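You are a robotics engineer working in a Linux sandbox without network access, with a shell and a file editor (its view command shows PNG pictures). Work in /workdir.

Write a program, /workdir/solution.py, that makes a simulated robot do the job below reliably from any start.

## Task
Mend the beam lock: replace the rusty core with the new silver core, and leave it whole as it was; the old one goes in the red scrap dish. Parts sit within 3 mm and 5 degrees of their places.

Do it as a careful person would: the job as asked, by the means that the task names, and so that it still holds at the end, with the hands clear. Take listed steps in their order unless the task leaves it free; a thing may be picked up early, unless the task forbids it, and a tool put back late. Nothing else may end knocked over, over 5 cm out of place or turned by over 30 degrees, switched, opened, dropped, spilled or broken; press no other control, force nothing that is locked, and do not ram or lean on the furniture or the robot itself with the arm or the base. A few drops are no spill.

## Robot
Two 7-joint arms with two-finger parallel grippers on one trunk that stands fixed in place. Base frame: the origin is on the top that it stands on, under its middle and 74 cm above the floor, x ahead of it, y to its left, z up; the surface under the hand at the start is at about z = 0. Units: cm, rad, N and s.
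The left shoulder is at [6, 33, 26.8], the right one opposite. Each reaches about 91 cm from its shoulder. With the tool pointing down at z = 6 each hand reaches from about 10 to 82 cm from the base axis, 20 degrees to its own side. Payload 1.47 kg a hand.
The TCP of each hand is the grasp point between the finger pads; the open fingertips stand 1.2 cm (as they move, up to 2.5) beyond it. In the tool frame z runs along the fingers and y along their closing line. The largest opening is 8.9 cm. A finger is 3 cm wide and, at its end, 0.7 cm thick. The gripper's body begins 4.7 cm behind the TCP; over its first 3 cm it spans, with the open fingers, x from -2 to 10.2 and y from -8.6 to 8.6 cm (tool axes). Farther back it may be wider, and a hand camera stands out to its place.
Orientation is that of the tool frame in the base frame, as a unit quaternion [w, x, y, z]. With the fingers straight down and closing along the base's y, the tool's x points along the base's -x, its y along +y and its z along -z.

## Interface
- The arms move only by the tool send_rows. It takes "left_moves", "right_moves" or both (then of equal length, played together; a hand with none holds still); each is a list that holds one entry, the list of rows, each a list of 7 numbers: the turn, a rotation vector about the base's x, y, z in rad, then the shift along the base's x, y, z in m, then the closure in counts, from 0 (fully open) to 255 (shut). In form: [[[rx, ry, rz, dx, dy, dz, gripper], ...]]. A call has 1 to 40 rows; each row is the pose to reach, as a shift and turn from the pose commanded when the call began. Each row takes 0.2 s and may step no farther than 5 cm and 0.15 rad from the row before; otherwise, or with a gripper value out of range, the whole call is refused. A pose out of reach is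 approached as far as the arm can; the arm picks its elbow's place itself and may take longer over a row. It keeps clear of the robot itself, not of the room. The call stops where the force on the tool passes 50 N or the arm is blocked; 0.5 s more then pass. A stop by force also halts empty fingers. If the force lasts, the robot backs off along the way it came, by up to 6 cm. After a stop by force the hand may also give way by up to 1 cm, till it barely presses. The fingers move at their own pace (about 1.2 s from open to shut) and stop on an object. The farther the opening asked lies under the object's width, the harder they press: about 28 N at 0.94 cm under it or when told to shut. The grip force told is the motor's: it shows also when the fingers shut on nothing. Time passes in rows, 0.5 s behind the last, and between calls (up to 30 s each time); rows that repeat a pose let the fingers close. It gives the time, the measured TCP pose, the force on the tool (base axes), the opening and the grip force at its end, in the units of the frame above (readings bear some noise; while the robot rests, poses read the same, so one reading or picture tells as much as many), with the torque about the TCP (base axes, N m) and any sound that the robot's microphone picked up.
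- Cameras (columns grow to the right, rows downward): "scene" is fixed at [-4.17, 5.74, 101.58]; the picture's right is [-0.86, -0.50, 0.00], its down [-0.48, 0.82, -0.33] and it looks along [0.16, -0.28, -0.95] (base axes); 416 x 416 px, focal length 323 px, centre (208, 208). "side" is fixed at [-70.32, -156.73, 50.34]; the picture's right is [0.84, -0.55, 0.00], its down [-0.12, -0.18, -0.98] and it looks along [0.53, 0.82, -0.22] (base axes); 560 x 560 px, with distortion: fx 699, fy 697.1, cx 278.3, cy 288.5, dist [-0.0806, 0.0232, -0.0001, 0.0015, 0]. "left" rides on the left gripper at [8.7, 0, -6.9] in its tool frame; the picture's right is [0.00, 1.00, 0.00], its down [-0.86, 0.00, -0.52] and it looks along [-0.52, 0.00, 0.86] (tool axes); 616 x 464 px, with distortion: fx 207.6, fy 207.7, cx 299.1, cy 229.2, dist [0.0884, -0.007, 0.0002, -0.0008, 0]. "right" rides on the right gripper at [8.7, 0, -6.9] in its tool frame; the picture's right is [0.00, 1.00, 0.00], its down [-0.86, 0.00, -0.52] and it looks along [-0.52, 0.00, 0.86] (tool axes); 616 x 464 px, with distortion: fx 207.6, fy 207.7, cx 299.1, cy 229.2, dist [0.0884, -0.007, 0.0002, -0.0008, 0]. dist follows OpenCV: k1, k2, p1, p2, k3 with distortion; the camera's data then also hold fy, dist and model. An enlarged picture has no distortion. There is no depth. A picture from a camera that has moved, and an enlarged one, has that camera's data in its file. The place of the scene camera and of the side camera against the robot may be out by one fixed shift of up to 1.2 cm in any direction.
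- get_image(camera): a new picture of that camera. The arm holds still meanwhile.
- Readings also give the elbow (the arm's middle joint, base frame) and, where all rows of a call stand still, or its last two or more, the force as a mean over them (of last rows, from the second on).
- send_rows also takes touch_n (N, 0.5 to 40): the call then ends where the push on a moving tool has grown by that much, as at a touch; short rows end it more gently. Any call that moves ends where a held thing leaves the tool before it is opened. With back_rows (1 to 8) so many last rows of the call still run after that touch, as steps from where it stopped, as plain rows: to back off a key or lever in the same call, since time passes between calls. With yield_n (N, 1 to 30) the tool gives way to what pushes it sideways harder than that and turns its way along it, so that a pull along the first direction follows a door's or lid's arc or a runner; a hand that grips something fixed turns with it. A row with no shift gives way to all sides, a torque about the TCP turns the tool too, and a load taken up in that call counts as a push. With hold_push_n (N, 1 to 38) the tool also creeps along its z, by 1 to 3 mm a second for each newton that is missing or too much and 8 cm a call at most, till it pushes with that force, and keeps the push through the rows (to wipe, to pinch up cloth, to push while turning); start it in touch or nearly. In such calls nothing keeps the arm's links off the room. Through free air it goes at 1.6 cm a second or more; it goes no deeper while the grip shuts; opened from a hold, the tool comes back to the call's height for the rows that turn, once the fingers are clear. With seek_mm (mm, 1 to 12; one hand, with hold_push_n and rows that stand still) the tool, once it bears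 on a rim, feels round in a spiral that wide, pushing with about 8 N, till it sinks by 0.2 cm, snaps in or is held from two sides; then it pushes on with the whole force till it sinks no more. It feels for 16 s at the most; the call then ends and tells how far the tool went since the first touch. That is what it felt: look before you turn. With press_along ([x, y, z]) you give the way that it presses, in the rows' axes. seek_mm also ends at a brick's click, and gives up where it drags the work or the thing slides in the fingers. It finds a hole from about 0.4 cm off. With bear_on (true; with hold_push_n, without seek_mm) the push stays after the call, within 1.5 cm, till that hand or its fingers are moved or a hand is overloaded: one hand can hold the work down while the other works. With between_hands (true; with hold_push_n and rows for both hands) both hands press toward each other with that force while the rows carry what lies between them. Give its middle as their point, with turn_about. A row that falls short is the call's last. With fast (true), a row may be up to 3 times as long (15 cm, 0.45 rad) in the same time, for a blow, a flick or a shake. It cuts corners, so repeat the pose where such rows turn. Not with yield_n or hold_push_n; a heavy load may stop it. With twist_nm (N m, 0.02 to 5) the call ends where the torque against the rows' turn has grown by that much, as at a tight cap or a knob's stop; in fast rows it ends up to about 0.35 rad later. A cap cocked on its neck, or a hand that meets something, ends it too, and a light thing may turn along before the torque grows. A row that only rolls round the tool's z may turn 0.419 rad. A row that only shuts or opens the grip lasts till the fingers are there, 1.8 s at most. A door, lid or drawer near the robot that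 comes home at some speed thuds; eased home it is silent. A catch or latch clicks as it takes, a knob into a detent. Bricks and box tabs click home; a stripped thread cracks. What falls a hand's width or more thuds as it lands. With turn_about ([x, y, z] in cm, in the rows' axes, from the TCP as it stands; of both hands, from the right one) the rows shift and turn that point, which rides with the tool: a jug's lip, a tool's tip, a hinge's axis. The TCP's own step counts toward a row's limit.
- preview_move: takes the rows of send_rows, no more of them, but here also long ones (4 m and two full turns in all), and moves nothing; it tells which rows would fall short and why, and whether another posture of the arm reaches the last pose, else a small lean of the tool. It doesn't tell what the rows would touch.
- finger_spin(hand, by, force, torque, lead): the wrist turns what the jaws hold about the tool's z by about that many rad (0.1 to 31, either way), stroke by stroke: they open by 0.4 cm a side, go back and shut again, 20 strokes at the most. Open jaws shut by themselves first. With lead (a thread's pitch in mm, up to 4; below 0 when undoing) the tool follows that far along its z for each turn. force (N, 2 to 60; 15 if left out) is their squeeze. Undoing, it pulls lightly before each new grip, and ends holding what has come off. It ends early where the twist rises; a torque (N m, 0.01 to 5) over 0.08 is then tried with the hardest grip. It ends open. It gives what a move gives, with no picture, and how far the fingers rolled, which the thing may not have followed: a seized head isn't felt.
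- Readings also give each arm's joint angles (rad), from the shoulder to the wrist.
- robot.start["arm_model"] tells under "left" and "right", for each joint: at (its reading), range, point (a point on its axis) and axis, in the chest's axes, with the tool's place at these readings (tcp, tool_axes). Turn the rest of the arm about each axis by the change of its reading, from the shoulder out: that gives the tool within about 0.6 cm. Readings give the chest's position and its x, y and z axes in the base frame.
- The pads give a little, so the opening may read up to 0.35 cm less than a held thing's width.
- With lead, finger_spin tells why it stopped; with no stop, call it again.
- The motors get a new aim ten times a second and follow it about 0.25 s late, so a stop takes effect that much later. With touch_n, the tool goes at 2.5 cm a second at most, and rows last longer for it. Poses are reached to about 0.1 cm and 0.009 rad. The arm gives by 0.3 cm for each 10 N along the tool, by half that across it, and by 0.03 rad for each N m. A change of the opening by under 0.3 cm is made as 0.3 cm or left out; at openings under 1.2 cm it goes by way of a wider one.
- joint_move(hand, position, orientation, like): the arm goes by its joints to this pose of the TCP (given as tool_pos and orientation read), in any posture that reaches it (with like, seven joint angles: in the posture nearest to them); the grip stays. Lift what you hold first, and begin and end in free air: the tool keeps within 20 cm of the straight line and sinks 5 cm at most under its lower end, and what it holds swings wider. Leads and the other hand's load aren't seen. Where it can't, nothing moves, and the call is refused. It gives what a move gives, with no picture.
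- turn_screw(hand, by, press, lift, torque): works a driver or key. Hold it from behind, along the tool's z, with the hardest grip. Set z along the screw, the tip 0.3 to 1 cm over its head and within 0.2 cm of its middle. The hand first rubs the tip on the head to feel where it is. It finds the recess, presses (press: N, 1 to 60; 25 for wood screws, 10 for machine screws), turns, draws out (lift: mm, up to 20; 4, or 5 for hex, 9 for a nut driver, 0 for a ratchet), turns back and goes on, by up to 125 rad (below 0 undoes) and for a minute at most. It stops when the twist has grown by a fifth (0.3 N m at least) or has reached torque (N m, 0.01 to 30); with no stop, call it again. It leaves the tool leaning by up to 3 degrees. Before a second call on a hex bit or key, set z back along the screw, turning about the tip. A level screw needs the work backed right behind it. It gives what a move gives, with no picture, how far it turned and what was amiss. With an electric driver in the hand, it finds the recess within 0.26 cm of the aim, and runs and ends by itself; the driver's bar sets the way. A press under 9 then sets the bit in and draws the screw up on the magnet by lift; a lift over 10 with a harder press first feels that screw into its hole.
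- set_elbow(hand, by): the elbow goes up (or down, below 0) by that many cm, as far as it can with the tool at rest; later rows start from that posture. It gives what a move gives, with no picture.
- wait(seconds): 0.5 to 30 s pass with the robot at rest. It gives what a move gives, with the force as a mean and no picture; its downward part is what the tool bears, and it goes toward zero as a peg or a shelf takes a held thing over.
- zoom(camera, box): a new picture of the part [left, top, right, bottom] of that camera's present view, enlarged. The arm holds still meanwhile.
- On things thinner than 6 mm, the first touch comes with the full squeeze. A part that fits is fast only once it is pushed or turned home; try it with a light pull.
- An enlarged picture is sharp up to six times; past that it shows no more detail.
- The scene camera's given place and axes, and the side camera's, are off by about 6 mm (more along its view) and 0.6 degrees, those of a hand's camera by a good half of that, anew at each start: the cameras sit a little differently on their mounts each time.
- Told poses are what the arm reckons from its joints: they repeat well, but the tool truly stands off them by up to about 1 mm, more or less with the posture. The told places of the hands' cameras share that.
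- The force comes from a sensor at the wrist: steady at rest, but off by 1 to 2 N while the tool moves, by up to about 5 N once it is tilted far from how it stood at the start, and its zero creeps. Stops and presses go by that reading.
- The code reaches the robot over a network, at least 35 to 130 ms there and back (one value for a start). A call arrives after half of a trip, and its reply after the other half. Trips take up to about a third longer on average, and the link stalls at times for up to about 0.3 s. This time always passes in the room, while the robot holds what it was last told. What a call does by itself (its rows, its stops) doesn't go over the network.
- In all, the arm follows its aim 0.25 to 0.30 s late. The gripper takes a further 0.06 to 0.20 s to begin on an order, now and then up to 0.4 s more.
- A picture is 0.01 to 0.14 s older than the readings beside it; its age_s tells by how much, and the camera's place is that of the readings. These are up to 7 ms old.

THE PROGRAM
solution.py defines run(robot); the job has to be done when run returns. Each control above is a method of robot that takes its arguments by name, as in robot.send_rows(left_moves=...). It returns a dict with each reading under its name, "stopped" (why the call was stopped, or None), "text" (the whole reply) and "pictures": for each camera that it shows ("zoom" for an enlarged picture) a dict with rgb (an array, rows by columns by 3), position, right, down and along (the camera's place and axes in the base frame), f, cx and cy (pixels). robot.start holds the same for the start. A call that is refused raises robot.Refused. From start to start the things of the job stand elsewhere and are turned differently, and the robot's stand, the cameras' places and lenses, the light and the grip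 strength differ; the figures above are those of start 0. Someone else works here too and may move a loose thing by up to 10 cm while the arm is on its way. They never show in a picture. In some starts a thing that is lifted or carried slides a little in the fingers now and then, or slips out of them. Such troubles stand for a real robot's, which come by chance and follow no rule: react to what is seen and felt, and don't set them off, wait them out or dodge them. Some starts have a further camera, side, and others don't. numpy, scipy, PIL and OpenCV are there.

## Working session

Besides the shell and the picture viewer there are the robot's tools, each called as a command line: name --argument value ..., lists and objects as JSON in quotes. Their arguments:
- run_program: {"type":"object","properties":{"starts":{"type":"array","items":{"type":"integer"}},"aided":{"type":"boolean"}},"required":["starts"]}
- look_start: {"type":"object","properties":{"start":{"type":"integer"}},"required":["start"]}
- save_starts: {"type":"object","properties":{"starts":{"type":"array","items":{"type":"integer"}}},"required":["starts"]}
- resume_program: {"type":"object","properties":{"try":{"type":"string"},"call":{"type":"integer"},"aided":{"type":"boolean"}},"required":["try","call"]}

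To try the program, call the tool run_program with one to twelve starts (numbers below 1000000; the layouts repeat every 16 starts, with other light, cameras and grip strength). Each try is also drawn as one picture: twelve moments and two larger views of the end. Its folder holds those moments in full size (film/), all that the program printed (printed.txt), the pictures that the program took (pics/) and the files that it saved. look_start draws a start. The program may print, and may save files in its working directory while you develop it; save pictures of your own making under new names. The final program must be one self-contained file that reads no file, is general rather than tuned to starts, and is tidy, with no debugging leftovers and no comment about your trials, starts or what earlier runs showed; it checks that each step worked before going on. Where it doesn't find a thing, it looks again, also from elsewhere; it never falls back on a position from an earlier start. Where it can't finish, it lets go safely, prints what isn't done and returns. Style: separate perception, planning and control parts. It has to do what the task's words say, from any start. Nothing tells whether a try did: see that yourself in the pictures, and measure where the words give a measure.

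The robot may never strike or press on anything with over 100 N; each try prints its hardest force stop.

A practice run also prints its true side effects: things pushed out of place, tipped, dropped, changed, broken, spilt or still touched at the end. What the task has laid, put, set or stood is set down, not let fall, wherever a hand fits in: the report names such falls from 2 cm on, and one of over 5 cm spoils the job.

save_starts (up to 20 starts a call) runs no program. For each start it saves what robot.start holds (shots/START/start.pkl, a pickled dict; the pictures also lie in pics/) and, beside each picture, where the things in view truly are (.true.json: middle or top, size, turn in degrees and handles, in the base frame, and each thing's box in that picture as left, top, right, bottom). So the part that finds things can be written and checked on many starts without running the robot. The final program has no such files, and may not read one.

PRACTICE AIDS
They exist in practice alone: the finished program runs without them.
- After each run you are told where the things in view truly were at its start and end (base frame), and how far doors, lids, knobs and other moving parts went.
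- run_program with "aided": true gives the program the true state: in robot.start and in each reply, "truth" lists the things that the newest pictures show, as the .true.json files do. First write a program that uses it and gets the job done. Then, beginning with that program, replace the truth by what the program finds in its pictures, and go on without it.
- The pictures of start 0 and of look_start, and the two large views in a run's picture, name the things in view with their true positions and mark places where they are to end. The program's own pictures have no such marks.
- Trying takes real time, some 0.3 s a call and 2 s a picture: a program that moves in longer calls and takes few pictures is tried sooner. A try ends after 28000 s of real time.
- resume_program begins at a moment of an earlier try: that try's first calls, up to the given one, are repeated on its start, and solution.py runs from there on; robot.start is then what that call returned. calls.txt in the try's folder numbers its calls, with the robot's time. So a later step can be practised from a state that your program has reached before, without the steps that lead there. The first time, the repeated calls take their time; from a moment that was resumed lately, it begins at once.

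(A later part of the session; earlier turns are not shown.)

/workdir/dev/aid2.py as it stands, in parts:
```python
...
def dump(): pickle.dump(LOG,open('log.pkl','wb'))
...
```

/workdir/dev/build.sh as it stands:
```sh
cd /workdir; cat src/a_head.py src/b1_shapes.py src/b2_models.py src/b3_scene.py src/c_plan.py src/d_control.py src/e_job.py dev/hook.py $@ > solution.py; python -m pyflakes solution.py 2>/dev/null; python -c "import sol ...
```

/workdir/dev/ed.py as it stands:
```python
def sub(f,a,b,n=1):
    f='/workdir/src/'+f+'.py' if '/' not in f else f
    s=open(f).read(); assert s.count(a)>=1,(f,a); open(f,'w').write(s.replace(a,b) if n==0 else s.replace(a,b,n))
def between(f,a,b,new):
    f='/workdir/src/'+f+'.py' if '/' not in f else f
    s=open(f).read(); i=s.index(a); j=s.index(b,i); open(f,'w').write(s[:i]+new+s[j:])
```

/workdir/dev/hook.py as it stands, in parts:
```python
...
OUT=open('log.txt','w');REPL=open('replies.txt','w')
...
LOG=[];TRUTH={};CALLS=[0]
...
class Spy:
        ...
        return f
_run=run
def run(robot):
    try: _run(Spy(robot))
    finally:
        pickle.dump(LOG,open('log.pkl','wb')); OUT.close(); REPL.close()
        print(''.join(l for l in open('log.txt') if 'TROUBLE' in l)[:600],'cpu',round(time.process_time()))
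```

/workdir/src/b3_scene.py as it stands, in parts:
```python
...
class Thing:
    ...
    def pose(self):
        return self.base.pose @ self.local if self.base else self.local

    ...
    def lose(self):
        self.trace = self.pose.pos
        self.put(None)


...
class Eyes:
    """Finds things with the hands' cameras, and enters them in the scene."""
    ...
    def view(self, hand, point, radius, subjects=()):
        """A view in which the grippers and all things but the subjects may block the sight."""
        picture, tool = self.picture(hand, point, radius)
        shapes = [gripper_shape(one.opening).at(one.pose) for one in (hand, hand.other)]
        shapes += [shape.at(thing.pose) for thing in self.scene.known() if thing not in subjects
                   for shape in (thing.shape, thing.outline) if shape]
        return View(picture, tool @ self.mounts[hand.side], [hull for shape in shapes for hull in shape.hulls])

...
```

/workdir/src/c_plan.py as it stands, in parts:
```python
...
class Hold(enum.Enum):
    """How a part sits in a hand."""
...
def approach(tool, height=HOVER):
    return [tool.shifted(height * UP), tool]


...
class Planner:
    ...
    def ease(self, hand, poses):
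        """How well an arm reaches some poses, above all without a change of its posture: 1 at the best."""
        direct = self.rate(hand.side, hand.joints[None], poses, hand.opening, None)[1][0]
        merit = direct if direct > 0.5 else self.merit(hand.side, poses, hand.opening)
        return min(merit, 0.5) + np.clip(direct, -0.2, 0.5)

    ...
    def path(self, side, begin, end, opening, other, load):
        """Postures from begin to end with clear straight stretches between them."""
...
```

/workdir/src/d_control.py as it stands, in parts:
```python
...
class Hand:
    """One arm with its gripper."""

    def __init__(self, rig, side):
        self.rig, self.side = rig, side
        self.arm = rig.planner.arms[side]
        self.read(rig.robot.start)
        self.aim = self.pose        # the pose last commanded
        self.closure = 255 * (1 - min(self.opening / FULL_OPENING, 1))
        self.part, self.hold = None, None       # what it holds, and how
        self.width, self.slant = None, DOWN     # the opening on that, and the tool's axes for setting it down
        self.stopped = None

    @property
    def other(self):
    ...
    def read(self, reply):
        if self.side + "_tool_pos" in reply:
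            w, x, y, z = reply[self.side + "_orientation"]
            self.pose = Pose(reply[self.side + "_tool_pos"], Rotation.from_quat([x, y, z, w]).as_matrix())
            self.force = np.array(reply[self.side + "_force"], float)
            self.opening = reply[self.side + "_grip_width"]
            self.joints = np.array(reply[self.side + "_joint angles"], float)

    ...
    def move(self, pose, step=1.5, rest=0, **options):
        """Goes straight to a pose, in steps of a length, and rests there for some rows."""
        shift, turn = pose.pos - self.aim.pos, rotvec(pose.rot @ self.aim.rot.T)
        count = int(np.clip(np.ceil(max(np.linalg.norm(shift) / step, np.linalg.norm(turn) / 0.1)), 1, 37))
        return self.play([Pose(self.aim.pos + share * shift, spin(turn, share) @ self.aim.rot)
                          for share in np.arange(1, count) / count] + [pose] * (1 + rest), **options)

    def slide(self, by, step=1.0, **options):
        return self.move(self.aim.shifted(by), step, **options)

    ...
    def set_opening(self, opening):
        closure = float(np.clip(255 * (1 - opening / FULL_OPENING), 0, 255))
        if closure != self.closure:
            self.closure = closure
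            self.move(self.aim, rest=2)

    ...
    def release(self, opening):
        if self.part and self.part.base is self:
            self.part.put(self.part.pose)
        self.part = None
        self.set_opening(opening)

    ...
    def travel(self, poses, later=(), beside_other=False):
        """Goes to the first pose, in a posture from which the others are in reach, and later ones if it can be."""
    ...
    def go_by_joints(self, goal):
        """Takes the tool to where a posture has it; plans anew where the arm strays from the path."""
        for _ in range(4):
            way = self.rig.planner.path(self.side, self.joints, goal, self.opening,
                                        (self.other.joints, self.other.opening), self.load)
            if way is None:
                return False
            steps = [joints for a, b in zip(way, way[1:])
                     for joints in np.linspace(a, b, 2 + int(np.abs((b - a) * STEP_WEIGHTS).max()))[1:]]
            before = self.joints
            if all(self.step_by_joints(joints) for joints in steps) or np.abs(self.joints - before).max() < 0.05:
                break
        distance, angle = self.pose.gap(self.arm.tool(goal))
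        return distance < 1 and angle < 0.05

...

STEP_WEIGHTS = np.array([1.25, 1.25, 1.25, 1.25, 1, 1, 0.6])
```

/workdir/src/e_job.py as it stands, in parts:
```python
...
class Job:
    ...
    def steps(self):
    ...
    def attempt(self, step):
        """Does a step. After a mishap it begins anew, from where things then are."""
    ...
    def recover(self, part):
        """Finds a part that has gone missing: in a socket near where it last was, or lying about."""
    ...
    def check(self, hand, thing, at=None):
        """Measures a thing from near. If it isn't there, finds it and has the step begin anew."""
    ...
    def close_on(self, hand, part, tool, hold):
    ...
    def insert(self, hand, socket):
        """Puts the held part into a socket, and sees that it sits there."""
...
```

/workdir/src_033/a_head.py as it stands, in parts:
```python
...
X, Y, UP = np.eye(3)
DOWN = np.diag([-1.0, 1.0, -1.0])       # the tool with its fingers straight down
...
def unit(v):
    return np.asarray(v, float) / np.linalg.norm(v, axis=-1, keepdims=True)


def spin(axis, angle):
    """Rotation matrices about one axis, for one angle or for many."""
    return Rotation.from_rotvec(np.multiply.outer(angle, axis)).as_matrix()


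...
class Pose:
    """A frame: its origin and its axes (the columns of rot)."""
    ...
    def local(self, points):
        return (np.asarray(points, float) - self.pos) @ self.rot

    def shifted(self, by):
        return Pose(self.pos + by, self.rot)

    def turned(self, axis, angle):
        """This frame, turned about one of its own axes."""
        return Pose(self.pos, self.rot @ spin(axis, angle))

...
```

```bash
cd /workdir; python - <<'E'
import sys; sys.path.insert(0,'dev')
from ed import *
sub('d_control',"STEP_WEIGHTS = np.array([1.25, 1.25, 1.25, 1.25, 1, 1, 0.6])","XX")
s=open('src/d_control.py').read().replace("\n\n\nXX\n","\n"); open('src/d_control.py','w').write(s)
sub('d_control','''    """One arm with its gripper."""

''','''    """One arm with its gripper."""

    # Over longer steps, a joint move may end in another posture than the one asked for.
    JOINT_STEPS = np.array([0.4, 0.4, 0.4, 0.4, 0.45, 0.4, 1.0])

''')
sub('d_control',"int(np.abs((b - a) * STEP_WEIGHTS).max())","int(np.abs((b - a) / self.JOINT_STEPS).max())")
E
cat > dev/exp_pl.py <<'E'

def run(robot):
    robot=Spy(robot); job=Job(robot); sc=job.scene
    for name,step in job.steps()[:4]: job.attempt(step)
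    part=sc.plate
    def truth(hand,tag):
        TRUTH.pop('retaining plate',None); job.eyes.view(hand,hand.pose([0,0,3]),12); t=TRUTH.get('retaining plate')
        print(tag,t and (np.round(hand.pose.local(t['centre']),1),t['tilt'],t['foot_top_z']),'w',hand.opening)
    for along in (3.6,2.5):
        opts=[(job.planner.ease(h,approach(t,12)),h,t) for h in job.hands.values() for s in (1,-1) for g in part.grips for t in [part.pose@Pose([0,s*along,0])@g] if t.local(part.middle)[0]<0]
        _,hand,tool=max(opts,key=lambda o:o[0]); hand.set_opening(4.4); hand.travel(approach(tool)); job.check(hand,part)
        job.close_on(hand,part,tool,Hold.END); truth(hand,f'{along} gripped')
        hand.slide(12*UP); truth(hand,'lifted'); robot.wait(seconds=8); truth(hand,'8 s')
        up=hand.aim; hand.move(up.turned(Y,0.9)); truth(hand,'leant')
        hand.move(up.turned(Y,-0.9)); truth(hand,'leant other way')
        hand.move(up.turned(Y,0.6))
        if (hand.aim@part.local)([0,0,0.4])[2]>hand.aim([0,0,2])[2]: hand.move(up.turned(Y,-0.6))
        z=hand.force; hand.slide(-9*UP,0.3,touch_n=3); print('touch',hand.pose.pos[2],hand.force-z)
        for _ in range(5): hand.slide(-0.4*UP,0.2); print(hand.force-z,end=' ')
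        truth(hand,'pressed')
        hand.slide(6*UP); hand.move(Pose(hand.aim.pos,up.rot)); truth(hand,'up again')
        hand.move(tool.shifted(0.1*UP),0.3,touch_n=10); hand.release(4.6); hand.slide(9*UP); hand.set_opening(7.5); part.lose(); job.attempt(lambda:job.recover(part))
E
sh dev/build.sh dev/exp_pl.py
```

```text
(no output)
```

run_program --starts '[0,4]' --aided true

```text
start 0: the program ran to its end; ended at 420 s after 283 calls; force stops 0; side effects: none; picture: runs/040_start0/film.png
truly, at the start (base frame, cm): carrier beam middle [23.3, -23.7, 4.2], turned -94.0 degrees; new silver core middle [19.4, 15.7, 0.9], turned 140.0 degrees; retaining plate middle [23.3, -23.7, 8.1], turned -94.0 degrees; ring pin middle [26.1, -23.9, 8.5], turned -94.0 degrees; blue key middle [23.3, -23.7, 8.8], turned -94.0 degrees; rusty core middle [23.3, -23.7, 6.9], turned -94.0 degrees; scrap dish top [15.0, -55.0, 0.4], turned -97.0 degrees; beam lock leaflet middle [45.4, -29.0, 13.3], turned -102.0 degrees; core stand middle [19.2, 6.6, 1.2], turned -100.0 degrees; red scrap dish middle [15.0, -55.0, 1.5], turned -97.0 degrees
truly, at the end (base frame, cm): carrier beam middle [23.3, -23.7, 4.2], turned -94.0 degrees; new silver core middle [19.4, 15.7, 0.9], turned 140.0 degrees; retaining plate middle [35.9, 2.3, 0.4], turned -94.0 degrees; ring pin middle [21.7, 2.6, 3.2], turned -101.0 degrees; blue key middle [16.7, 3.6, 3.5], turned -100.0 degrees; rusty core middle [23.3, -23.7, 6.9], turned -94.0 degrees; scrap dish top [15.0, -55.0, 0.4], turned -97.0 degrees; core stand middle [19.2, 6.6, 1.2], turned -100.0 degrees; beam lock leaflet middle [45.4, -29.0, 13.3], turned -102.0 degrees
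truly, parts that move: brown carton back bottom flap turns from 90 (shut) to 0 (open) degrees: 0 at the start, 0 to 0 on the way, 0 at the end; brown carton right bottom flap turns from 90 (shut) to 0 (open) degrees: -0 at the start, -0 to -0 on the way, -0 at the end; brown carton left bottom flap turns from 90 (shut) to 0 (open) degrees: 0 at the start, 0 to 0 on the way, 0 at the end; brown carton front bottom flap turns from 90 (shut) to 0 (open) degrees: 0 at the start, 0 to 0 on the way, 0 at the end
3.6 gripped (array([-3.6, -0. ,  2.2]), 0, [0.0, 0.8]) w 3.4
lifted (array([-3.6,  0. ,  2.2]), 0, [12.0, 12.8]) w 3.4
8 s (array([-3.6,  0. ,  2.2]), 0, [12.0, 12.8]) w 3.4
leant (array([-3.6,  0. ,  2.2]), 51, [6.9, 14.0]) w 3.4
leant other way (array([-3.6, -0.1,  2.2]), 51, [12.6, 19.6]) w 3.4
touch 6.47 [ 0.6 -0.1  0. ]
[1.2 0.3 5.8] [3.4 1.3 7.3] [3.3 0.1 7. ] [2.8 0.1 6.2] [ 2.3 -0.4  5.9] pressed (array([-3.5,  0. ,  1.2]), 20, [0.0, 3.6]) w 3.4
up again (array([-3.5, -0. ,  1.3]), 14, [7.8, 10.6]) w 3.4
2.5 gripped (array([-2.4,  0. ,  2.2]), 0, [0.0, 0.8]) w 3.4
lifted (array([-2.5,  0. ,  2.3]), 0, [12.0, 12.8]) w 3.4
8 s (array([-2.5,  0. ,  2.3]), 0, [12.0, 12.8]) w 3.4
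leant (array([-2.5,  0. ,  2.3]), 52, [7.8, 14.8]) w 3.4
leant other way (array([-2.5,  0.1,  2.3]), 51, [11.6, 18.7]) w 3.4
touch 5.92 [0.1 0.4 0.7]
[-0.1  0.9  7.7] [3.  1.5 9.7] [ 4.3  0.7 10.2] [4.  0.1 9.5] [2.7 0.9 7.5] pressed (array([-2.3,  0. ,  1.4]), 20, [0.0, 3.6]) w 3.4
up again (array([-2.3,  0. ,  1.4]), 14, [7.1, 9.9]) w 3.4

start 4: the program crashed; ended at 1692 s after 880 calls; force stops 0; side effects: none; picture: runs/040_start4/film.png
truly, at the start (base frame, cm): carrier beam middle [13.6, -2.7, 4.2], turned -84.0 degrees; new silver core middle [24.5, 26.8, 1.8], turned -15.0 degrees; retaining plate middle [13.6, -2.7, 8.1], turned -84.0 degrees; ring pin middle [16.4, -2.5, 8.5], turned -84.0 degrees; blue key middle [13.6, -2.7, 8.8], turned -84.0 degrees; scrap dish top [18.8, -36.3, 0.4], turned -77.0 degrees; beam lock leaflet middle [43.6, -1.8, 13.3], turned -75.0 degrees; core stand middle [20.9, 28.7, 1.2], turned -95.0 degrees
truly, at the end (base frame, cm): carrier beam middle [12.1, -3.1, 4.2], turned -82.0 degrees; new silver core middle [24.5, 26.8, 1.8], turned -15.0 degrees; retaining plate middle [12.1, -3.1, 8.1], turned -82.0 degrees; ring pin middle [17.4, 9.5, 0.4], turned -161.0 degrees; blue key middle [18.6, 25.5, 3.5], turned -95.0 degrees; rusty core middle [12.1, -3.1, 6.9], turned -82.0 degrees; scrap dish top [18.8, -36.3, 0.4], turned -77.0 degrees; beam lock leaflet middle [43.6, -1.8, 13.3], turned -75.0 degrees; core stand middle [20.9, 28.7, 1.2], turned -95.0 degrees; red scrap dish middle [18.8, -36.3, 1.5], turned -77.0 degrees
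Traceback (most recent call last):
  File "solution.py", line 2285, in run
    for name,step in job.steps()[:4]: job.attempt(step)
                                      ~~~~~~~~~~~^^^^^^
  File "solution.py", line 1812, in attempt
    return step()
  File "solution.py", line 1779, in <lambda>
    ("take the ring pin out", lambda: self.park(scene.pin)),
                                      ~~~~~~~~~^^^^^^^^^^^
  File "solution.py", line 1938, in park
    hand = self.fetch(part, seats, False)
  File "solution.py", line 1997, in fetch
    self.pick_up(part, by_its_head)
    ~~~~~~~~~~~~^^^^^^^^^^^^^^^^^^^
  File "solution.py", line 2025, in pick_up
    raise Failure(f"no hand gets at the {part.name}")
<run_path>.Failure: no hand gets at the ring pin
```

```bash
cd /workdir; grep -v "glided\|discover\|changed by as\|letters\|worth" runs/040_start4/log.txt | cut -c1-165 | sed -n 8,130p
```

```text
   closing [-0.01  0.02  0.  ] None
   width 0.59
  pulled key right [-0.4  0.  -1.2] 
   by joints right key [ 2.13 -0.66 -0.75  2.63 -0.49  1.09  0.07] [ 1.4   0.53 -0.05  1.62  0.03  0.99 -0.15] 0.68
   [17] locate r stand 0.86 err [-0.1  -0.01] yaw 0.4 tilt 0.0/0
   [18] hold r key 0.61 err [-0.08 -0.06  0.05] yaw 0.3 tilt 0.3/0
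   slid [-0.03  0.    0.03] [ 0.   -0.01 -0.01]
   touch [-0.3  0.1  0.6] 0.71
   press [-0.2 -0.9  5.5] 0.71 
  insert key 14 [0. 0.] 0 -0.09 
   [19] locate r stand 0.86 err [-0.09 -0.  ] yaw 0.4 tilt 0.0/0
   [20] seat r key 0.66 err [-0.04 -0.02  0.1 ] yaw -0.5 tilt 0.7/0
   by joints left None [ 2.32  0.38 -2.35  1.75  0.04  1.55 -2.95] [ 2.35  0.76 -1.56  2.   -2.33 -1.25 -0.99] 0.84
   [21] locate l beam lock 0.78 err [ 0.01 -0.02] yaw -0.2 tilt 0.0/0
   closing [ 0.01 -0.05  0.07] None
   width 0.23
  pulled ring pin left [ 0.5  0.1 -2.4] 
   STOP 137 send_rows stopped in row 13 (left hand): the held thing left the tool; the commanded pose is now the measured one
   rows stopped in row 13 (left hand): the held thing left the tool; the commanded pose is now the measured one []
  TROUBLE the ring pin left the fingers
   [26] resolve l ring pin 0 
   [27] resolve l ring pin 0 
   by joints left None [ 2.63  0.6  -2.42  2.07 -2.76 -1.55 -1.47] [ 0.62 -0.87  0.07  2.37  0.06  1.64  2.25] 0.84
   by joints left None [ 0.59 -0.87  0.09  2.37  0.07  1.64  2.22] [ 1.11 -0.61  0.01  2.76  0.01  1.   -0.45] 0.84
   [32] resolve l ring pin 0.47 err [ 0.65 -2.32  0.06] yaw -15.8 tilt 93.2/97
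   [33] resolve l ring pin 0.47 err [ 0.65 -2.32  0.06] yaw -15.8 tilt 93.2/97
   [34] resolve l ring pin 0.32 err [-5.06 -2.12  5.26] yaw -165.7 tilt 112.3/97
   [35] resolve l ring pin 0.32 err [-5.06 -2.12  5.26] yaw -165.7 tilt 112.3/97
   [40] resolve l ring pin 0.43 err [ 0.53 -2.33 -0.18] yaw -13.3 tilt 84.7/97
   [41] resolve l ring pin 0.43 err [ 0.53 -2.33 -0.18] yaw -13.3 tilt 84.7/97
   [42] resolve l ring pin 0.33 err [-4.87 -0.67  5.19] yaw 144.2 tilt 114.4/97
   [43] resolve l ring pin 0.33 err [-4.87 -0.67  5.19] yaw 144.2 tilt 114.4/97
   [50] resolve l ring pin 0.39 err [ 6.88 17.92  2.1 ] yaw 103.0 tilt 142.4/97
   [51] resolve l ring pin 0.39 err [ 6.88 17.92  2.1 ] yaw 103.0 tilt 142.4/97
   by joints left None [ 2.63  1.48 -2.43  2.93  0.71  1.64  1.2 ] [ 2.81  1.35 -2.54  2.95  0.59  1.51  1.35] 0.79
   by joints left None [ 2.73  1.4  -2.49  2.94  0.64  1.56  1.28] [ 2.81  1.35 -2.54  2.95  0.59  1.51 -0.15] 0.79
   [57] resolve l ring pin 0.36 err [ 6.89 17.75  2.6 ] yaw -82.4 tilt 43.6/97
   [58] resolve l ring pin 0.36 err [ 6.89 17.75  2.6 ] yaw -82.4 tilt 43.6/97
   by joints left None [ 2.24  0.4  -2.3   1.75  0.07  1.56  2.02] [ 1.37  0.32 -0.03  1.76  0.01  1.06  1.35] 0.82
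   [67] resolve l ring pin 0.29 err [  0.79 -30.64   5.09] yaw -62.8 tilt 71.3/97
   [68] resolve l ring pin 0.29 err [  0.79 -30.64   5.09] yaw -62.8 tilt 71.3/97
   by joints right None [ 2.16  0.93 -2.47  2.19  0.54  1.73  2.7 ] [ 1.68  0.96 -2.76  2.35  0.31  1.71  1.95] 0.82
   by joints right None [ 2.33  1.16 -2.72  2.95  0.4   1.33  0.83] [ 2.46  1.12 -2.83  2.96  0.29  1.29 -0.55] 0.8
   [76] resolve r ring pin 0.42 err [  7.09 -49.29   1.41] yaw -130.3 tilt 140.9/97
   [77] resolve r ring pin 0.42 err [  7.09 -49.29   1.41] yaw -130.3 tilt 140.9/97
   by joints left None [ 2.27  0.4  -2.32  1.75  0.06  1.55  2.76] [ 1.89  0.39 -0.62  1.78  0.26  1.05  2.75] 0.82
   [78] resolve l ring pin 0.37 err [ -4.48 -41.07   1.7 ] yaw -161.4 tilt 64.3/97
   [79] resolve l ring pin 0.37 err [ -4.48 -41.07   1.7 ] yaw -161.4 tilt 64.3/97
   by joints right None [ 2.34  1.12 -2.71  2.94  0.4   1.3  -0.71] [ 2.41  1.09 -2.78  2.95  0.34  1.28  0.85] 0.8
   [84] resolve r ring pin 0.45 err [  6.87 -48.44   1.06] yaw -145.9 tilt 65.8/97
   [85] resolve r ring pin 0.45 err [  6.87 -48.44   1.06] yaw -145.9 tilt 65.8/97
   by joints right None [ 1.41  0.29 -2.17  2.39  0.3   0.94  2.18] [ 1.91  0.18 -2.65  2.39  0.11  0.91 -2.45] 0.84
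   [86] resolve r ring pin 0.39 err [ 18.75 -66.71   2.85] yaw -108.1 tilt 69.0/97
   [87] resolve r ring pin 0.39 err [ 18.75 -66.71   2.85] yaw -108.1 tilt 69.0/97
  TROUBLE the ring pin isn't seen
   by joints right None [ 2.76  0.84 -1.71  2.16  0.87  1.27 -2.48] [ 2.87  0.32 -1.64  2.22  0.39  0.98  2.65] 0.79
   [92] resolve r ring pin 0 
   [93] resolve r ring pin 0 
   by joints left None [ 2.25  1.39 -2.56  2.24  0.7   2.13  2.79] [ 0.63 -0.8   0.08  2.34  0.05  1.6  -2.45] 0.84
   [101] resolve l ring pin 0.4 err [ 6.6  17.43  2.06] yaw -75.2 tilt 137.5/97
   [102] resolve l ring pin 0.4 err [ 6.6  17.43  2.06] yaw -75.2 tilt 137.5/97
   by joints left None [-0.17 -1.   -0.12  2.42 -0.1   1.72 -1.82] [ 0.26 -1.21  0.37  2.98  0.35  1.36 -1.25] 0.79
   [117] resolve l ring pin 0.34 err [-0.31 24.16  0.79] yaw -27.5 tilt 132.5/97
   [118] resolve l ring pin 0.34 err [-0.31 24.16  0.79] yaw -27.5 tilt 132.5/97
   jm None [-0.37  0.01  0.37 -0.    0.01  0.   -0.  ]
   [131] resolve r ring pin 0.26 err [ 22.31 -32.74   1.26] yaw -167.8 tilt 58.4/97
   [132] resolve r ring pin 0.26 err [ 22.31 -32.74   1.26] yaw -167.8 tilt 58.4/97
   by joints right None [ 1.93  1.1  -2.73  2.37  0.38  1.82  2.22] [-2.7   1.31 -2.83  3.02  0.3   1.43  2.05] 0.6
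   by joints right None [-2.72  1.32 -2.82  3.02  0.31  1.44  2.03] [-2.82  1.35 -2.74  3.01  0.39  1.47  0.45] 0.71
   [139] resolve r ring pin 0.44 err [ -4.73 -40.96   1.35] yaw -166.3 tilt 77.1/97
   [140] resolve r ring pin 0.44 err [ -4.73 -40.96   1.35] yaw -166.3 tilt 77.1/97
   by joints left None [ 2.3   0.38 -2.33  1.75  0.04  1.55 -1.83] [ 1.37  0.65 -0.15  1.31  0.1   1.19 -0.35] 0.82
   [141] resolve l ring pin 0.31 err [  7.09 -49.99   2.42] yaw -139.6 tilt 143.2/97
   [142] resolve l ring pin 0.31 err [  7.09 -49.99   2.42] yaw -139.6 tilt 143.2/97
   by joints right None [ 1.58  0.67 -2.4   2.08  0.43  1.58  2.22] [ 1.81  0.11 -2.56  2.32  0.07  0.92  2.35] 0.81
   by joints right None [ 1.68  0.12 -2.43  2.31  0.1   0.92  2.33] [ 1.69  0.12 -2.44  2.32  0.1   0.92 -2.45] 0.84
   [146] resolve r ring pin 0.31 err [ 20.76 -68.97   2.96] yaw -157.1 tilt 68.0/97
   [147] resolve r ring pin 0.31 err [ 20.76 -68.97   2.96] yaw -157.1 tilt 68.0/97
   [148] resolve r ring pin 0.47 err [ 22.1  -75.23   2.09] yaw 115.0 tilt 70.0/97
   [149] resolve r ring pin 0.47 err [ 22.1  -75.23   2.09] yaw 115.0 tilt 70.0/97
  TROUBLE the ring pin isn't seen
   by joints right None [ 2.81  0.88 -1.77  2.23  0.9   1.3  -2.54] [ 2.8  -0.59 -1.39  2.26 -0.66  1.1  -2.85] 0.8
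   [152] resolve r ring pin 0.31 err [-0.16 -1.89  3.22] yaw -22.9 tilt 90.1/97
   [153] resolve r ring pin 0.31 err [-0.16 -1.89  3.22] yaw -22.9 tilt 90.1/97
   by joints right None [ 2.3   0.38 -2.34  1.75  0.05  1.55 -1.79] [ 1.6  -0.2  -0.34  2.38 -0.08  0.95 -0.25] 0.84
   [164] resolve r ring pin 0.32 err [-5.18 -3.12  7.53] yaw 3.3 tilt 72.1/97
   [165] resolve r ring pin 0.32 err [-5.18 -3.12  7.53] yaw 3.3 tilt 72.1/97
   [166] resolve r ring pin 0.31 err [ 0.31 -2.52  3.32] yaw -104.6 tilt 149.4/97
   [167] resolve r ring pin 0.31 err [ 0.31 -2.52  3.32] yaw -104.6 tilt 149.4/97
   [176] resolve r ring pin 0.42 err [  1.13 -22.54   5.17] yaw -94.2 tilt 144.7/97
   [177] resolve r ring pin 0.42 err [  1.13 -22.54   5.17] yaw -94.2 tilt 144.7/97
   [178] resolve r ring pin 0.39 err [-4.59 -0.66  3.86] yaw 140.2 tilt 58.7/97
   [179] resolve r ring pin 0.39 err [-4.59 -0.66  3.86] yaw 140.2 tilt 58.7/97
   [183] resolve l ring pin 0.41 err [ 6.92 17.55  2.56] yaw 82.4 tilt 137.9/97
   [184] resolve l ring pin 0.41 err [ 6.92 17.55  2.56] yaw 82.4 tilt 137.9/97
   by joints right None [ 2.26  0.41 -2.32  1.75  0.07  1.55  1.65] [ 2.52  1.27 -2.7   2.38  0.45  1.96  2.85] 0.8
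   by joints right None [ 2.35  1.16 -2.72  2.96  0.4   1.33  0.85] [ 2.46  1.12 -2.82  2.96  0.3   1.29 -0.55] 0.8
   [204] resolve r ring pin 0.43 err [  6.82 -47.38   0.44] yaw 148.0 tilt 82.3/97
   [205] resolve r ring pin 0.43 err [  6.82 -47.38   0.44] yaw 148.0 tilt 82.3/97
   by joints left None [ 2.25  0.41 -2.31  1.75  0.07  1.55  2.1 ] [ 1.36  0.33 -0.02  1.79  0.01  1.02  1.35] 0.82
   [206] resolve l ring pin 0.37 err [ -4.43 -40.93   1.81] yaw -164.9 tilt 69.6/97
   [207] resolve l ring pin 0.37 err [ -4.43 -40.93   1.81] yaw -164.9 tilt 69.6/97
   by joints right None [ 2.31  1.14 -2.69  2.94  0.42  1.32 -0.75] [ 2.42  1.09 -2.79  2.95  0.32  1.27  0.85] 0.8
   [212] resolve r ring pin 0.45 err [  7.19 -50.47   3.01] yaw 50.3 tilt 166.4/97
   [213] resolve r ring pin 0.45 err [  7.19 -50.47   3.01] yaw 50.3 tilt 166.4/97
   by joints right None [ 1.44  0.33 -2.21  2.41  0.33  0.96  2.15] [ 2.02  0.21 -2.77  2.43  0.1   0.91 -2.45] 0.82
   [214] resolve r ring pin 0.33 err [ 18.84 -66.9    2.4 ] yaw -99.0 tilt 47.4/97
   [215] resolve r ring pin 0.33 err [ 18.84 -66.9    2.4 ] yaw -99.0 tilt 47.4/97
  TROUBLE the ring pin isn't seen
   by joints right None [ 2.48  0.81 -1.75  1.86  0.79  1.5  -2.56] [ 1.43 -0.33 -0.16  2.51 -0.06  0.95 -0.25] 0.84
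   [220] resolve r ring pin 0.54 err [-1.75 -9.14  4.96] yaw -110.6 tilt 97.8/97
   [221] resolve r ring pin 0.54 err [-1.75 -9.14  4.96] yaw -110.6 tilt 97.8/97
   [222] locate r ring pin 0.59 err [-1.84 -9.22  4.79] yaw -118.4 tilt 101.9/97
  pick right -0.9 [0.16 0.87] skew 0.96 lean -1.0 5.53 Hold.BODY
   STOP 877 send_rows stopped in row 3 (right hand): the held thing left the tool; the commanded pose is now the measured one
   rows stopped in row 3 (right hand): the held thing left the tool; the commanded pose is now the measured one []
   grasp 0.0 0.12 5.21
   [223] locate r ring pin 0.69 err [ -3.36 -10.05   4.79] yaw -112.0 tilt 104.2/97
  TROUBLE the fingers missed the ring pin
  TROUBLE no hand gets at the ring pin
  TROUBLE no hand gets at the ring pin
  TROUBLE no hand gets at the ring pin
  TROUBLE no hand gets at the ring pin
```

```bash
cd /workdir; grep -n "discover.*ring pin" runs/040_start4/log.txt | head -24 | cut -c1-120; cd dev; python lv.py 4: 24n 25n 28n 29n 32n 33n 40n 220 222; sed -n 60,100p lv.py
```

```text
48:   [23] discover 0.79  l ring pin 0.48 err [ 0.56 -2.17 -0.04] yaw -12.9 tilt 97.7/97
49:   [23] discover 0.75  l ring pin 0.47 err [ 0.98 -2.04 -0.02] yaw 7.5 tilt 97.0/97
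50:   [23] discover 0.71  l ring pin 0.43 err [ 0.43  0.11 -0.04] yaw 160.0 tilt 97.9/97
51:   [23] discover 0.75  l ring pin 0.42 err [ 0.51 -2.18 -0.03] yaw -15.0 tilt 82.1/97
52:   [24] discover 0.70  l ring pin 0.49 err [ 0.32  0.11 -0.02] yaw 169.5 tilt 82.9/97
53:   [25] discover 0.68  l ring pin 0.35 err [ 0.01 -5.67  4.36] yaw 150.0 tilt 93.0/97
54:   [23] discover 0.71 lean l ring pin 0.49 err [ 0.68 -1.72  1.02] yaw -11.5 tilt 130.5/97
55:   [23] discover 0.67 lean l ring pin 0.45 err [ 0.86 -1.73  1.03] yaw 4.8 tilt 130.3/97
63:   [29] discover 0.72  l ring pin 0.42 err [-4.69 -2.04  4.98] yaw -177.5 tilt 97.4/97
64:   [30] discover 0.72  l ring pin 0.43 err [ 0.32  0.1  -0.03] yaw 165.0 tilt 97.1/97
65:   [30] discover 0.71  l ring pin 0.44 err [ 0.62 -2.18 -0.03] yaw -13.1 tilt 97.1/97
66:   [30] discover 0.77  l ring pin 0.45 err [ 0.63 -2.1  -0.05] yaw -16.4 tilt 84.0/97
67:   [29] discover 0.74  l ring pin 0.43 err [-4.   -3.51  4.94] yaw -1.2 tilt 81.6/97
68:   [30] discover 0.70  l ring pin 0.49 err [ 0.78 -2.13 -0.06] yaw -10.2 tilt 85.2/97
69:   [30] discover 0.73 lean l ring pin 0.51 err [ 0.84 -1.98  0.25] yaw -3.3 tilt 99.3/97
70:   [30] discover 0.71 lean l ring pin 0.4 err [0.44 0.37 0.34] yaw 166.4 tilt 95.1/97
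71:   [30] discover 0.71 lean l ring pin 0.47 err [ 0.69 -2.13  0.32] yaw -19.2 tilt 97.7/97
72:   [30] discover 0.70 lean l ring pin 0.49 err [ 0.71 -1.58  0.62] yaw -19.9 tilt 66.0/97
73:   [30] discover 0.76 lean l ring pin 0.54 err [ 0.7  -1.76  1.06] yaw -8.4 tilt 131.6/97
83:   [37] discover 0.79  l ring pin 0.48 err [ 0.58 -2.39 -0.03] yaw -16.2 tilt 97.0/97
84:   [37] discover 0.75  l ring pin 0.45 err [ 1.11 -2.26 -0.03] yaw 8.3 tilt 97.4/97
85:   [38] discover 0.74  l ring pin 0.45 err [-4.74 -0.24  4.91] yaw 168.8 tilt 98.3/97
86:   [37] discover 0.75  l ring pin 0.49 err [ 1.16 -2.1  -0.04] yaw 6.0 tilt 83.3/97
87:   [38] discover 0.75  l ring pin 0.43 err [-4.99 -0.45  4.89] yaw -166.9 tilt 84.4/97
    cv2.imwrite(out,np.vstack([np.hstack(ims[i:i+cols]) for i in range(0,len(ims),cols)])[...,::-1])
def pic(L,i,over=True):
    r=L[i]; v=view(r); ns=[n for n in r['notes'] if n['pose'] is not None]
    if not(ns and over): return str(i),v.rgb
    n=max(ns,key=lambda n:n['support'])
    return f"{i} {n['tag']} {n['name']} {n['support']:.2f}",draw(v,shape_of(n).at(Pose(*n['pose'])))
if __name__=='__main__':
    items=[]
    for a in sys.argv[1:]:
        if a.endswith(':'): s=a[:-1]; L=load(s)
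        else: t,im=pic(L,int(a.rstrip('n')),not a.endswith('n')); items.append((s+':'+t,im))
    sheet(items,min(3,len(items)) if len(items)!=4 else 2,616 if len(items)<5 else 520)Traceback (most recent call last):
  File "/workdir/dev/lv.py", line 69, in <module>
    if a.endswith(':'): s=a[:-1]; L=load(s)
                                    ~~~~^^^
  File "/workdir/dev/lv.py", line 10, in load
    return pickle.load(open(d+'/log.pkl','rb'))
                       ~~~~^^^^^^^^^^^^^^^^^^^
FileNotFoundError: [Errno 2] No such file or directory: '/workdir/runs/040_start4/log.pkl'
```

View /workdir/dev/m.png

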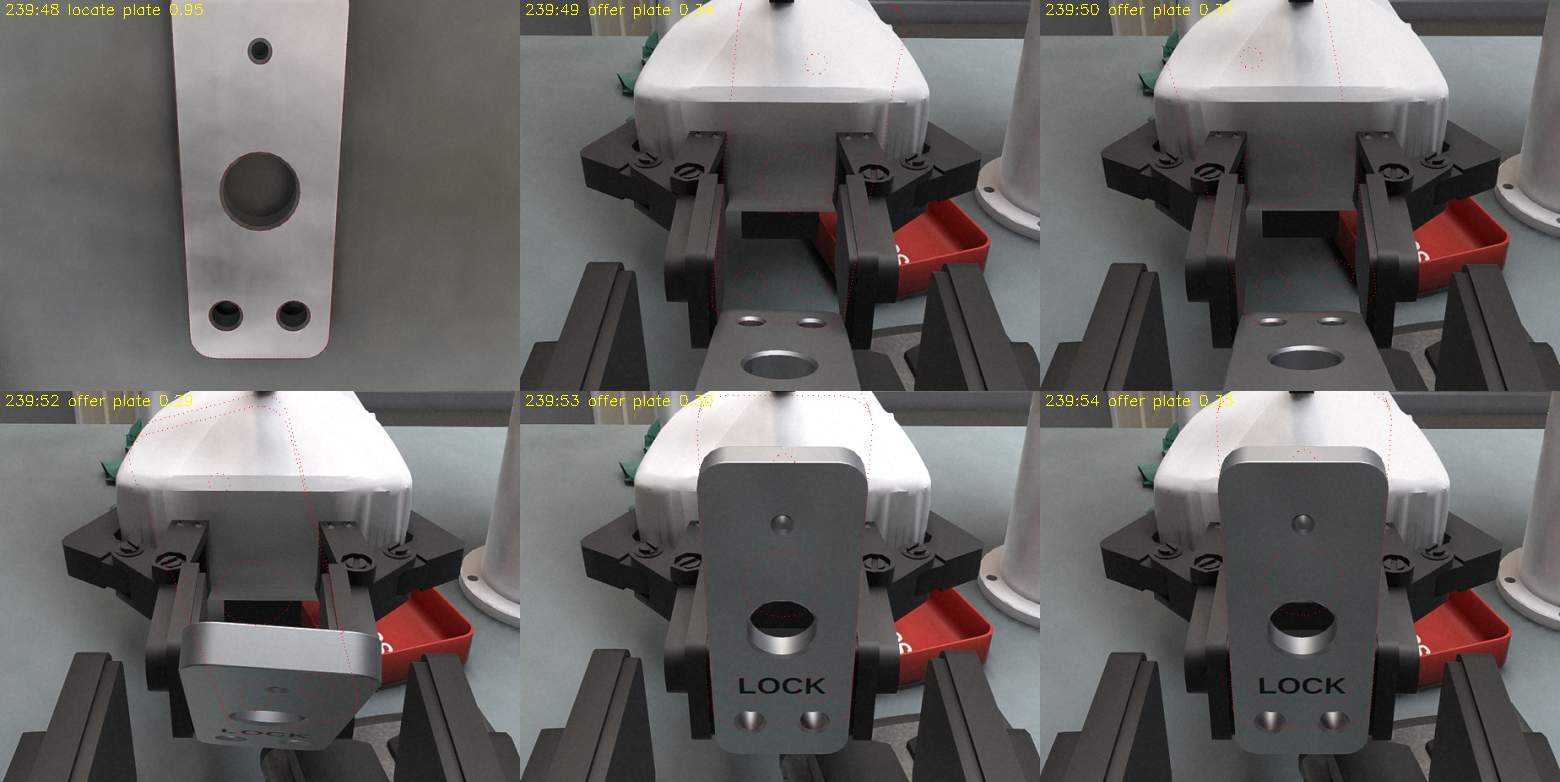

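```bash
cd /workdir; ls runs/040_start4/pics | grep -c png; ls runs/040_start4/pics | grep png | sed -n '34,58p' | tr '\n' ' '; cat > dev/pp.py <<'E'
import sys,glob,cv2,numpy as np
d=sys.argv[1]; fs=sorted(f for f in glob.glob(f'/workdir/runs/{d}/pics/*zoom*.png')); off=int(sys.argv[2])
ims=[]
for a in sys.argv[3:]:
    im=cv2.resize(cv2.imread(fs[int(a)+off]),(520,392),interpolation=cv2.INTER_AREA); cv2.putText(im,a,(4,14),0,0.5,(0,255,255),1); ims.append(im)
while len(ims)%3: ims.append(np.zeros_like(ims[0]))
cv2.imwrite('/workdir/dev/m.png',np.vstack([np.hstack(ims[i:i+3]) for i in range(0,len(ims),3)])); print(len(fs))
E
python dev/pp.py 040_start4 10 22 23 30 32 33 40
```

```text
238
134_zoom.png 135_zoom.png 157_zoom.png 170_zoom.png 171_zoom.png 172_zoom.png 173_zoom.png 178_zoom.png 182_zoom.png 197_zoom.png 198_zoom.png 199_zoom.png 200_zoom.png 207_zoom.png 211_zoom.png 217_zoom.png 221_zoom.png 227_zoom.png 228_zoom.png 229_zoom.png 230_zoom.png 236_zoom.png 240_zoom.png 245_zoom.png 249_zoom.png 234
```

View /workdir/dev/m.png

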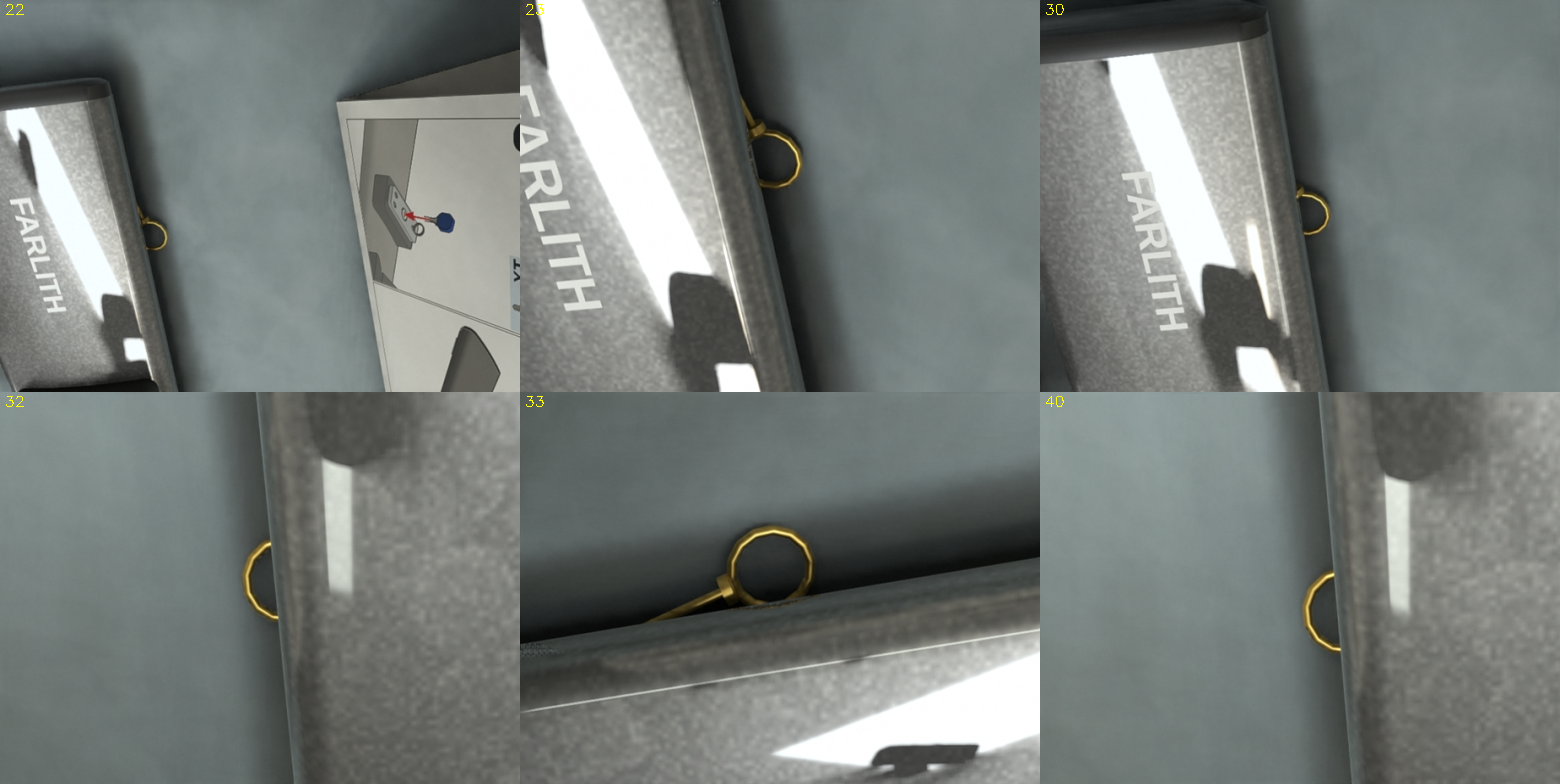

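```bash
cd /workdir; python - <<'E'
s=open('dev/hook.py').read()
s=s.replace("_run=run\n","def finish():\n    pickle.dump(LOG,open('log.pkl','wb')); OUT.close(); REPL.close()\n    print(''.join(l for l in open('log.txt') if 'TROUBLE' in l)[:600],'cpu',round(time.process_time()))\n_run=run\n")
i=s.index("    finally:\n"); s=s[:i]+"    finally: finish()\n"
open('dev/hook.py','w').write(s)
E
cat > dev/exp_u.py <<'E'

def run(robot):
    robot=Spy(robot); job=Job(robot); sc=job.scene; job.attempt(job.survey); L=sc.lock.pose
    def shot(hand,point,r,name): cv2.imwrite(name+'.png',job.eyes.view(hand,point,r).rgb[...,::-1])
    try:
        for name,at,cam in (('end',[-19.8,4,0.5],[-29,7,3.2]),('side',[-15,5.4,0.5],[-18,14,3.2])):
            best=None
            for hand in job.hands.values():
                d=unit((L(cam)-L(at))*[1,1,0]); 
                for lean in (0.75,0.6):
                    rot=spin(UP,np.arctan2(d[1],d[0])+np.pi)@DOWN@spin(Y,-lean)
                    if (rot@Eyes.MOUNT.pos)[2]>(spin(UP,np.arctan2(d[1],d[0])+np.pi)@DOWN@spin(Y,lean)@Eyes.MOUNT.pos)[2]: rot=spin(UP,np.arctan2(d[1],d[0])+np.pi)@DOWN@spin(Y,lean)
                    tool=Pose(L(cam)+[0,0,0]+5*d-rot@Eyes.MOUNT.pos,rot); tool=tool.shifted((3.5-tool.pos[2])*UP)
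                    e=job.planner.ease(hand,approach(tool))
                    if not best or e>best[0]: best=(e,hand,tool)
            e,hand,tool=best; hand.set_opening(8); hand.travel(approach(tool)); hand.move(tool,0.5,touch_n=5); print(e,L.local((hand.pose@Eyes.MOUNT).pos)); shot(hand,L(at),5,name); hand.slide(10*UP)
    finally: finish()
E
sh dev/build.sh dev/exp_u.py
```

```text
(no output)
```

run_program --starts '[0]' --aided true

```text
start 0: the program crashed; ended at 113 s after 94 calls; force stops 0; side effects: none; picture: runs/041_start0/film.png
truly, at the start (base frame, cm): carrier beam middle [23.3, -23.7, 4.2], turned -94.0 degrees; new silver core middle [19.4, 15.7, 0.9], turned 140.0 degrees; retaining plate middle [23.3, -23.7, 8.1], turned -94.0 degrees; ring pin middle [26.1, -23.9, 8.5], turned -94.0 degrees; blue key middle [23.3, -23.7, 8.8], turned -94.0 degrees; rusty core middle [23.3, -23.7, 6.9], turned -94.0 degrees; scrap dish top [15.0, -55.0, 0.4], turned -97.0 degrees; beam lock leaflet middle [45.4, -29.0, 13.3], turned -102.0 degrees; core stand middle [19.2, 6.6, 1.2], turned -100.0 degrees; red scrap dish middle [15.0, -55.0, 1.5], turned -97.0 degrees
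truly, at the end (base frame, cm): carrier beam middle [23.3, -23.7, 4.2], turned -94.0 degrees; new silver core middle [19.4, 15.7, 0.9], turned 140.0 degrees; retaining plate middle [23.3, -23.7, 8.1], turned -94.0 degrees; ring pin middle [26.1, -23.9, 8.5], turned -94.0 degrees; blue key middle [23.3, -23.7, 8.8], turned -94.0 degrees; rusty core middle [23.3, -23.7, 6.9], turned -94.0 degrees; scrap dish top [15.0, -55.0, 0.4], turned -97.0 degrees; beam lock leaflet middle [45.4, -29.0, 13.3], turned -102.0 degrees
truly, parts that move: brown carton left bottom flap turns from 90 (shut) to 0 (open) degrees: 0 at the start, 0 to 0 on the way, 0 at the end; brown carton front bottom flap turns from 90 (shut) to 0 (open) degrees: 0 at the start, 0 to 0 on the way, 0 at the end; brown carton back bottom flap turns from 90 (shut) to 0 (open) degrees: 0 at the start, 0 to 0 on the way, 0 at the end; brown carton right bottom flap turns from 90 (shut) to 0 (open) degrees: -0 at the start, -0 to -0 on the way, -0 at the end
1.0 [-33.8    8.52   4.23]
 cpu 16
Traceback (most recent call last):
  File "solution.py", line 2298, in run
    e,hand,tool=best; hand.set_opening(8); hand.travel(approach(tool)); hand.move(tool,0.5,touch_n=5); print(e,L.local((hand.pose@Eyes.MOUNT).pos)); shot(hand,L(at),5,name); hand.slide(10*UP)
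                                           ~~~~~~~~~~~^^^^^^^^^^^^^^^^
  File "solution.py", line 1683, in travel
    raise NoWay(f"the {self.side} arm finds no way to {np.round(poses[-1].pos)}")
<run_path>.NoWay: the left arm finds no way to [32. -8.  4.]
```

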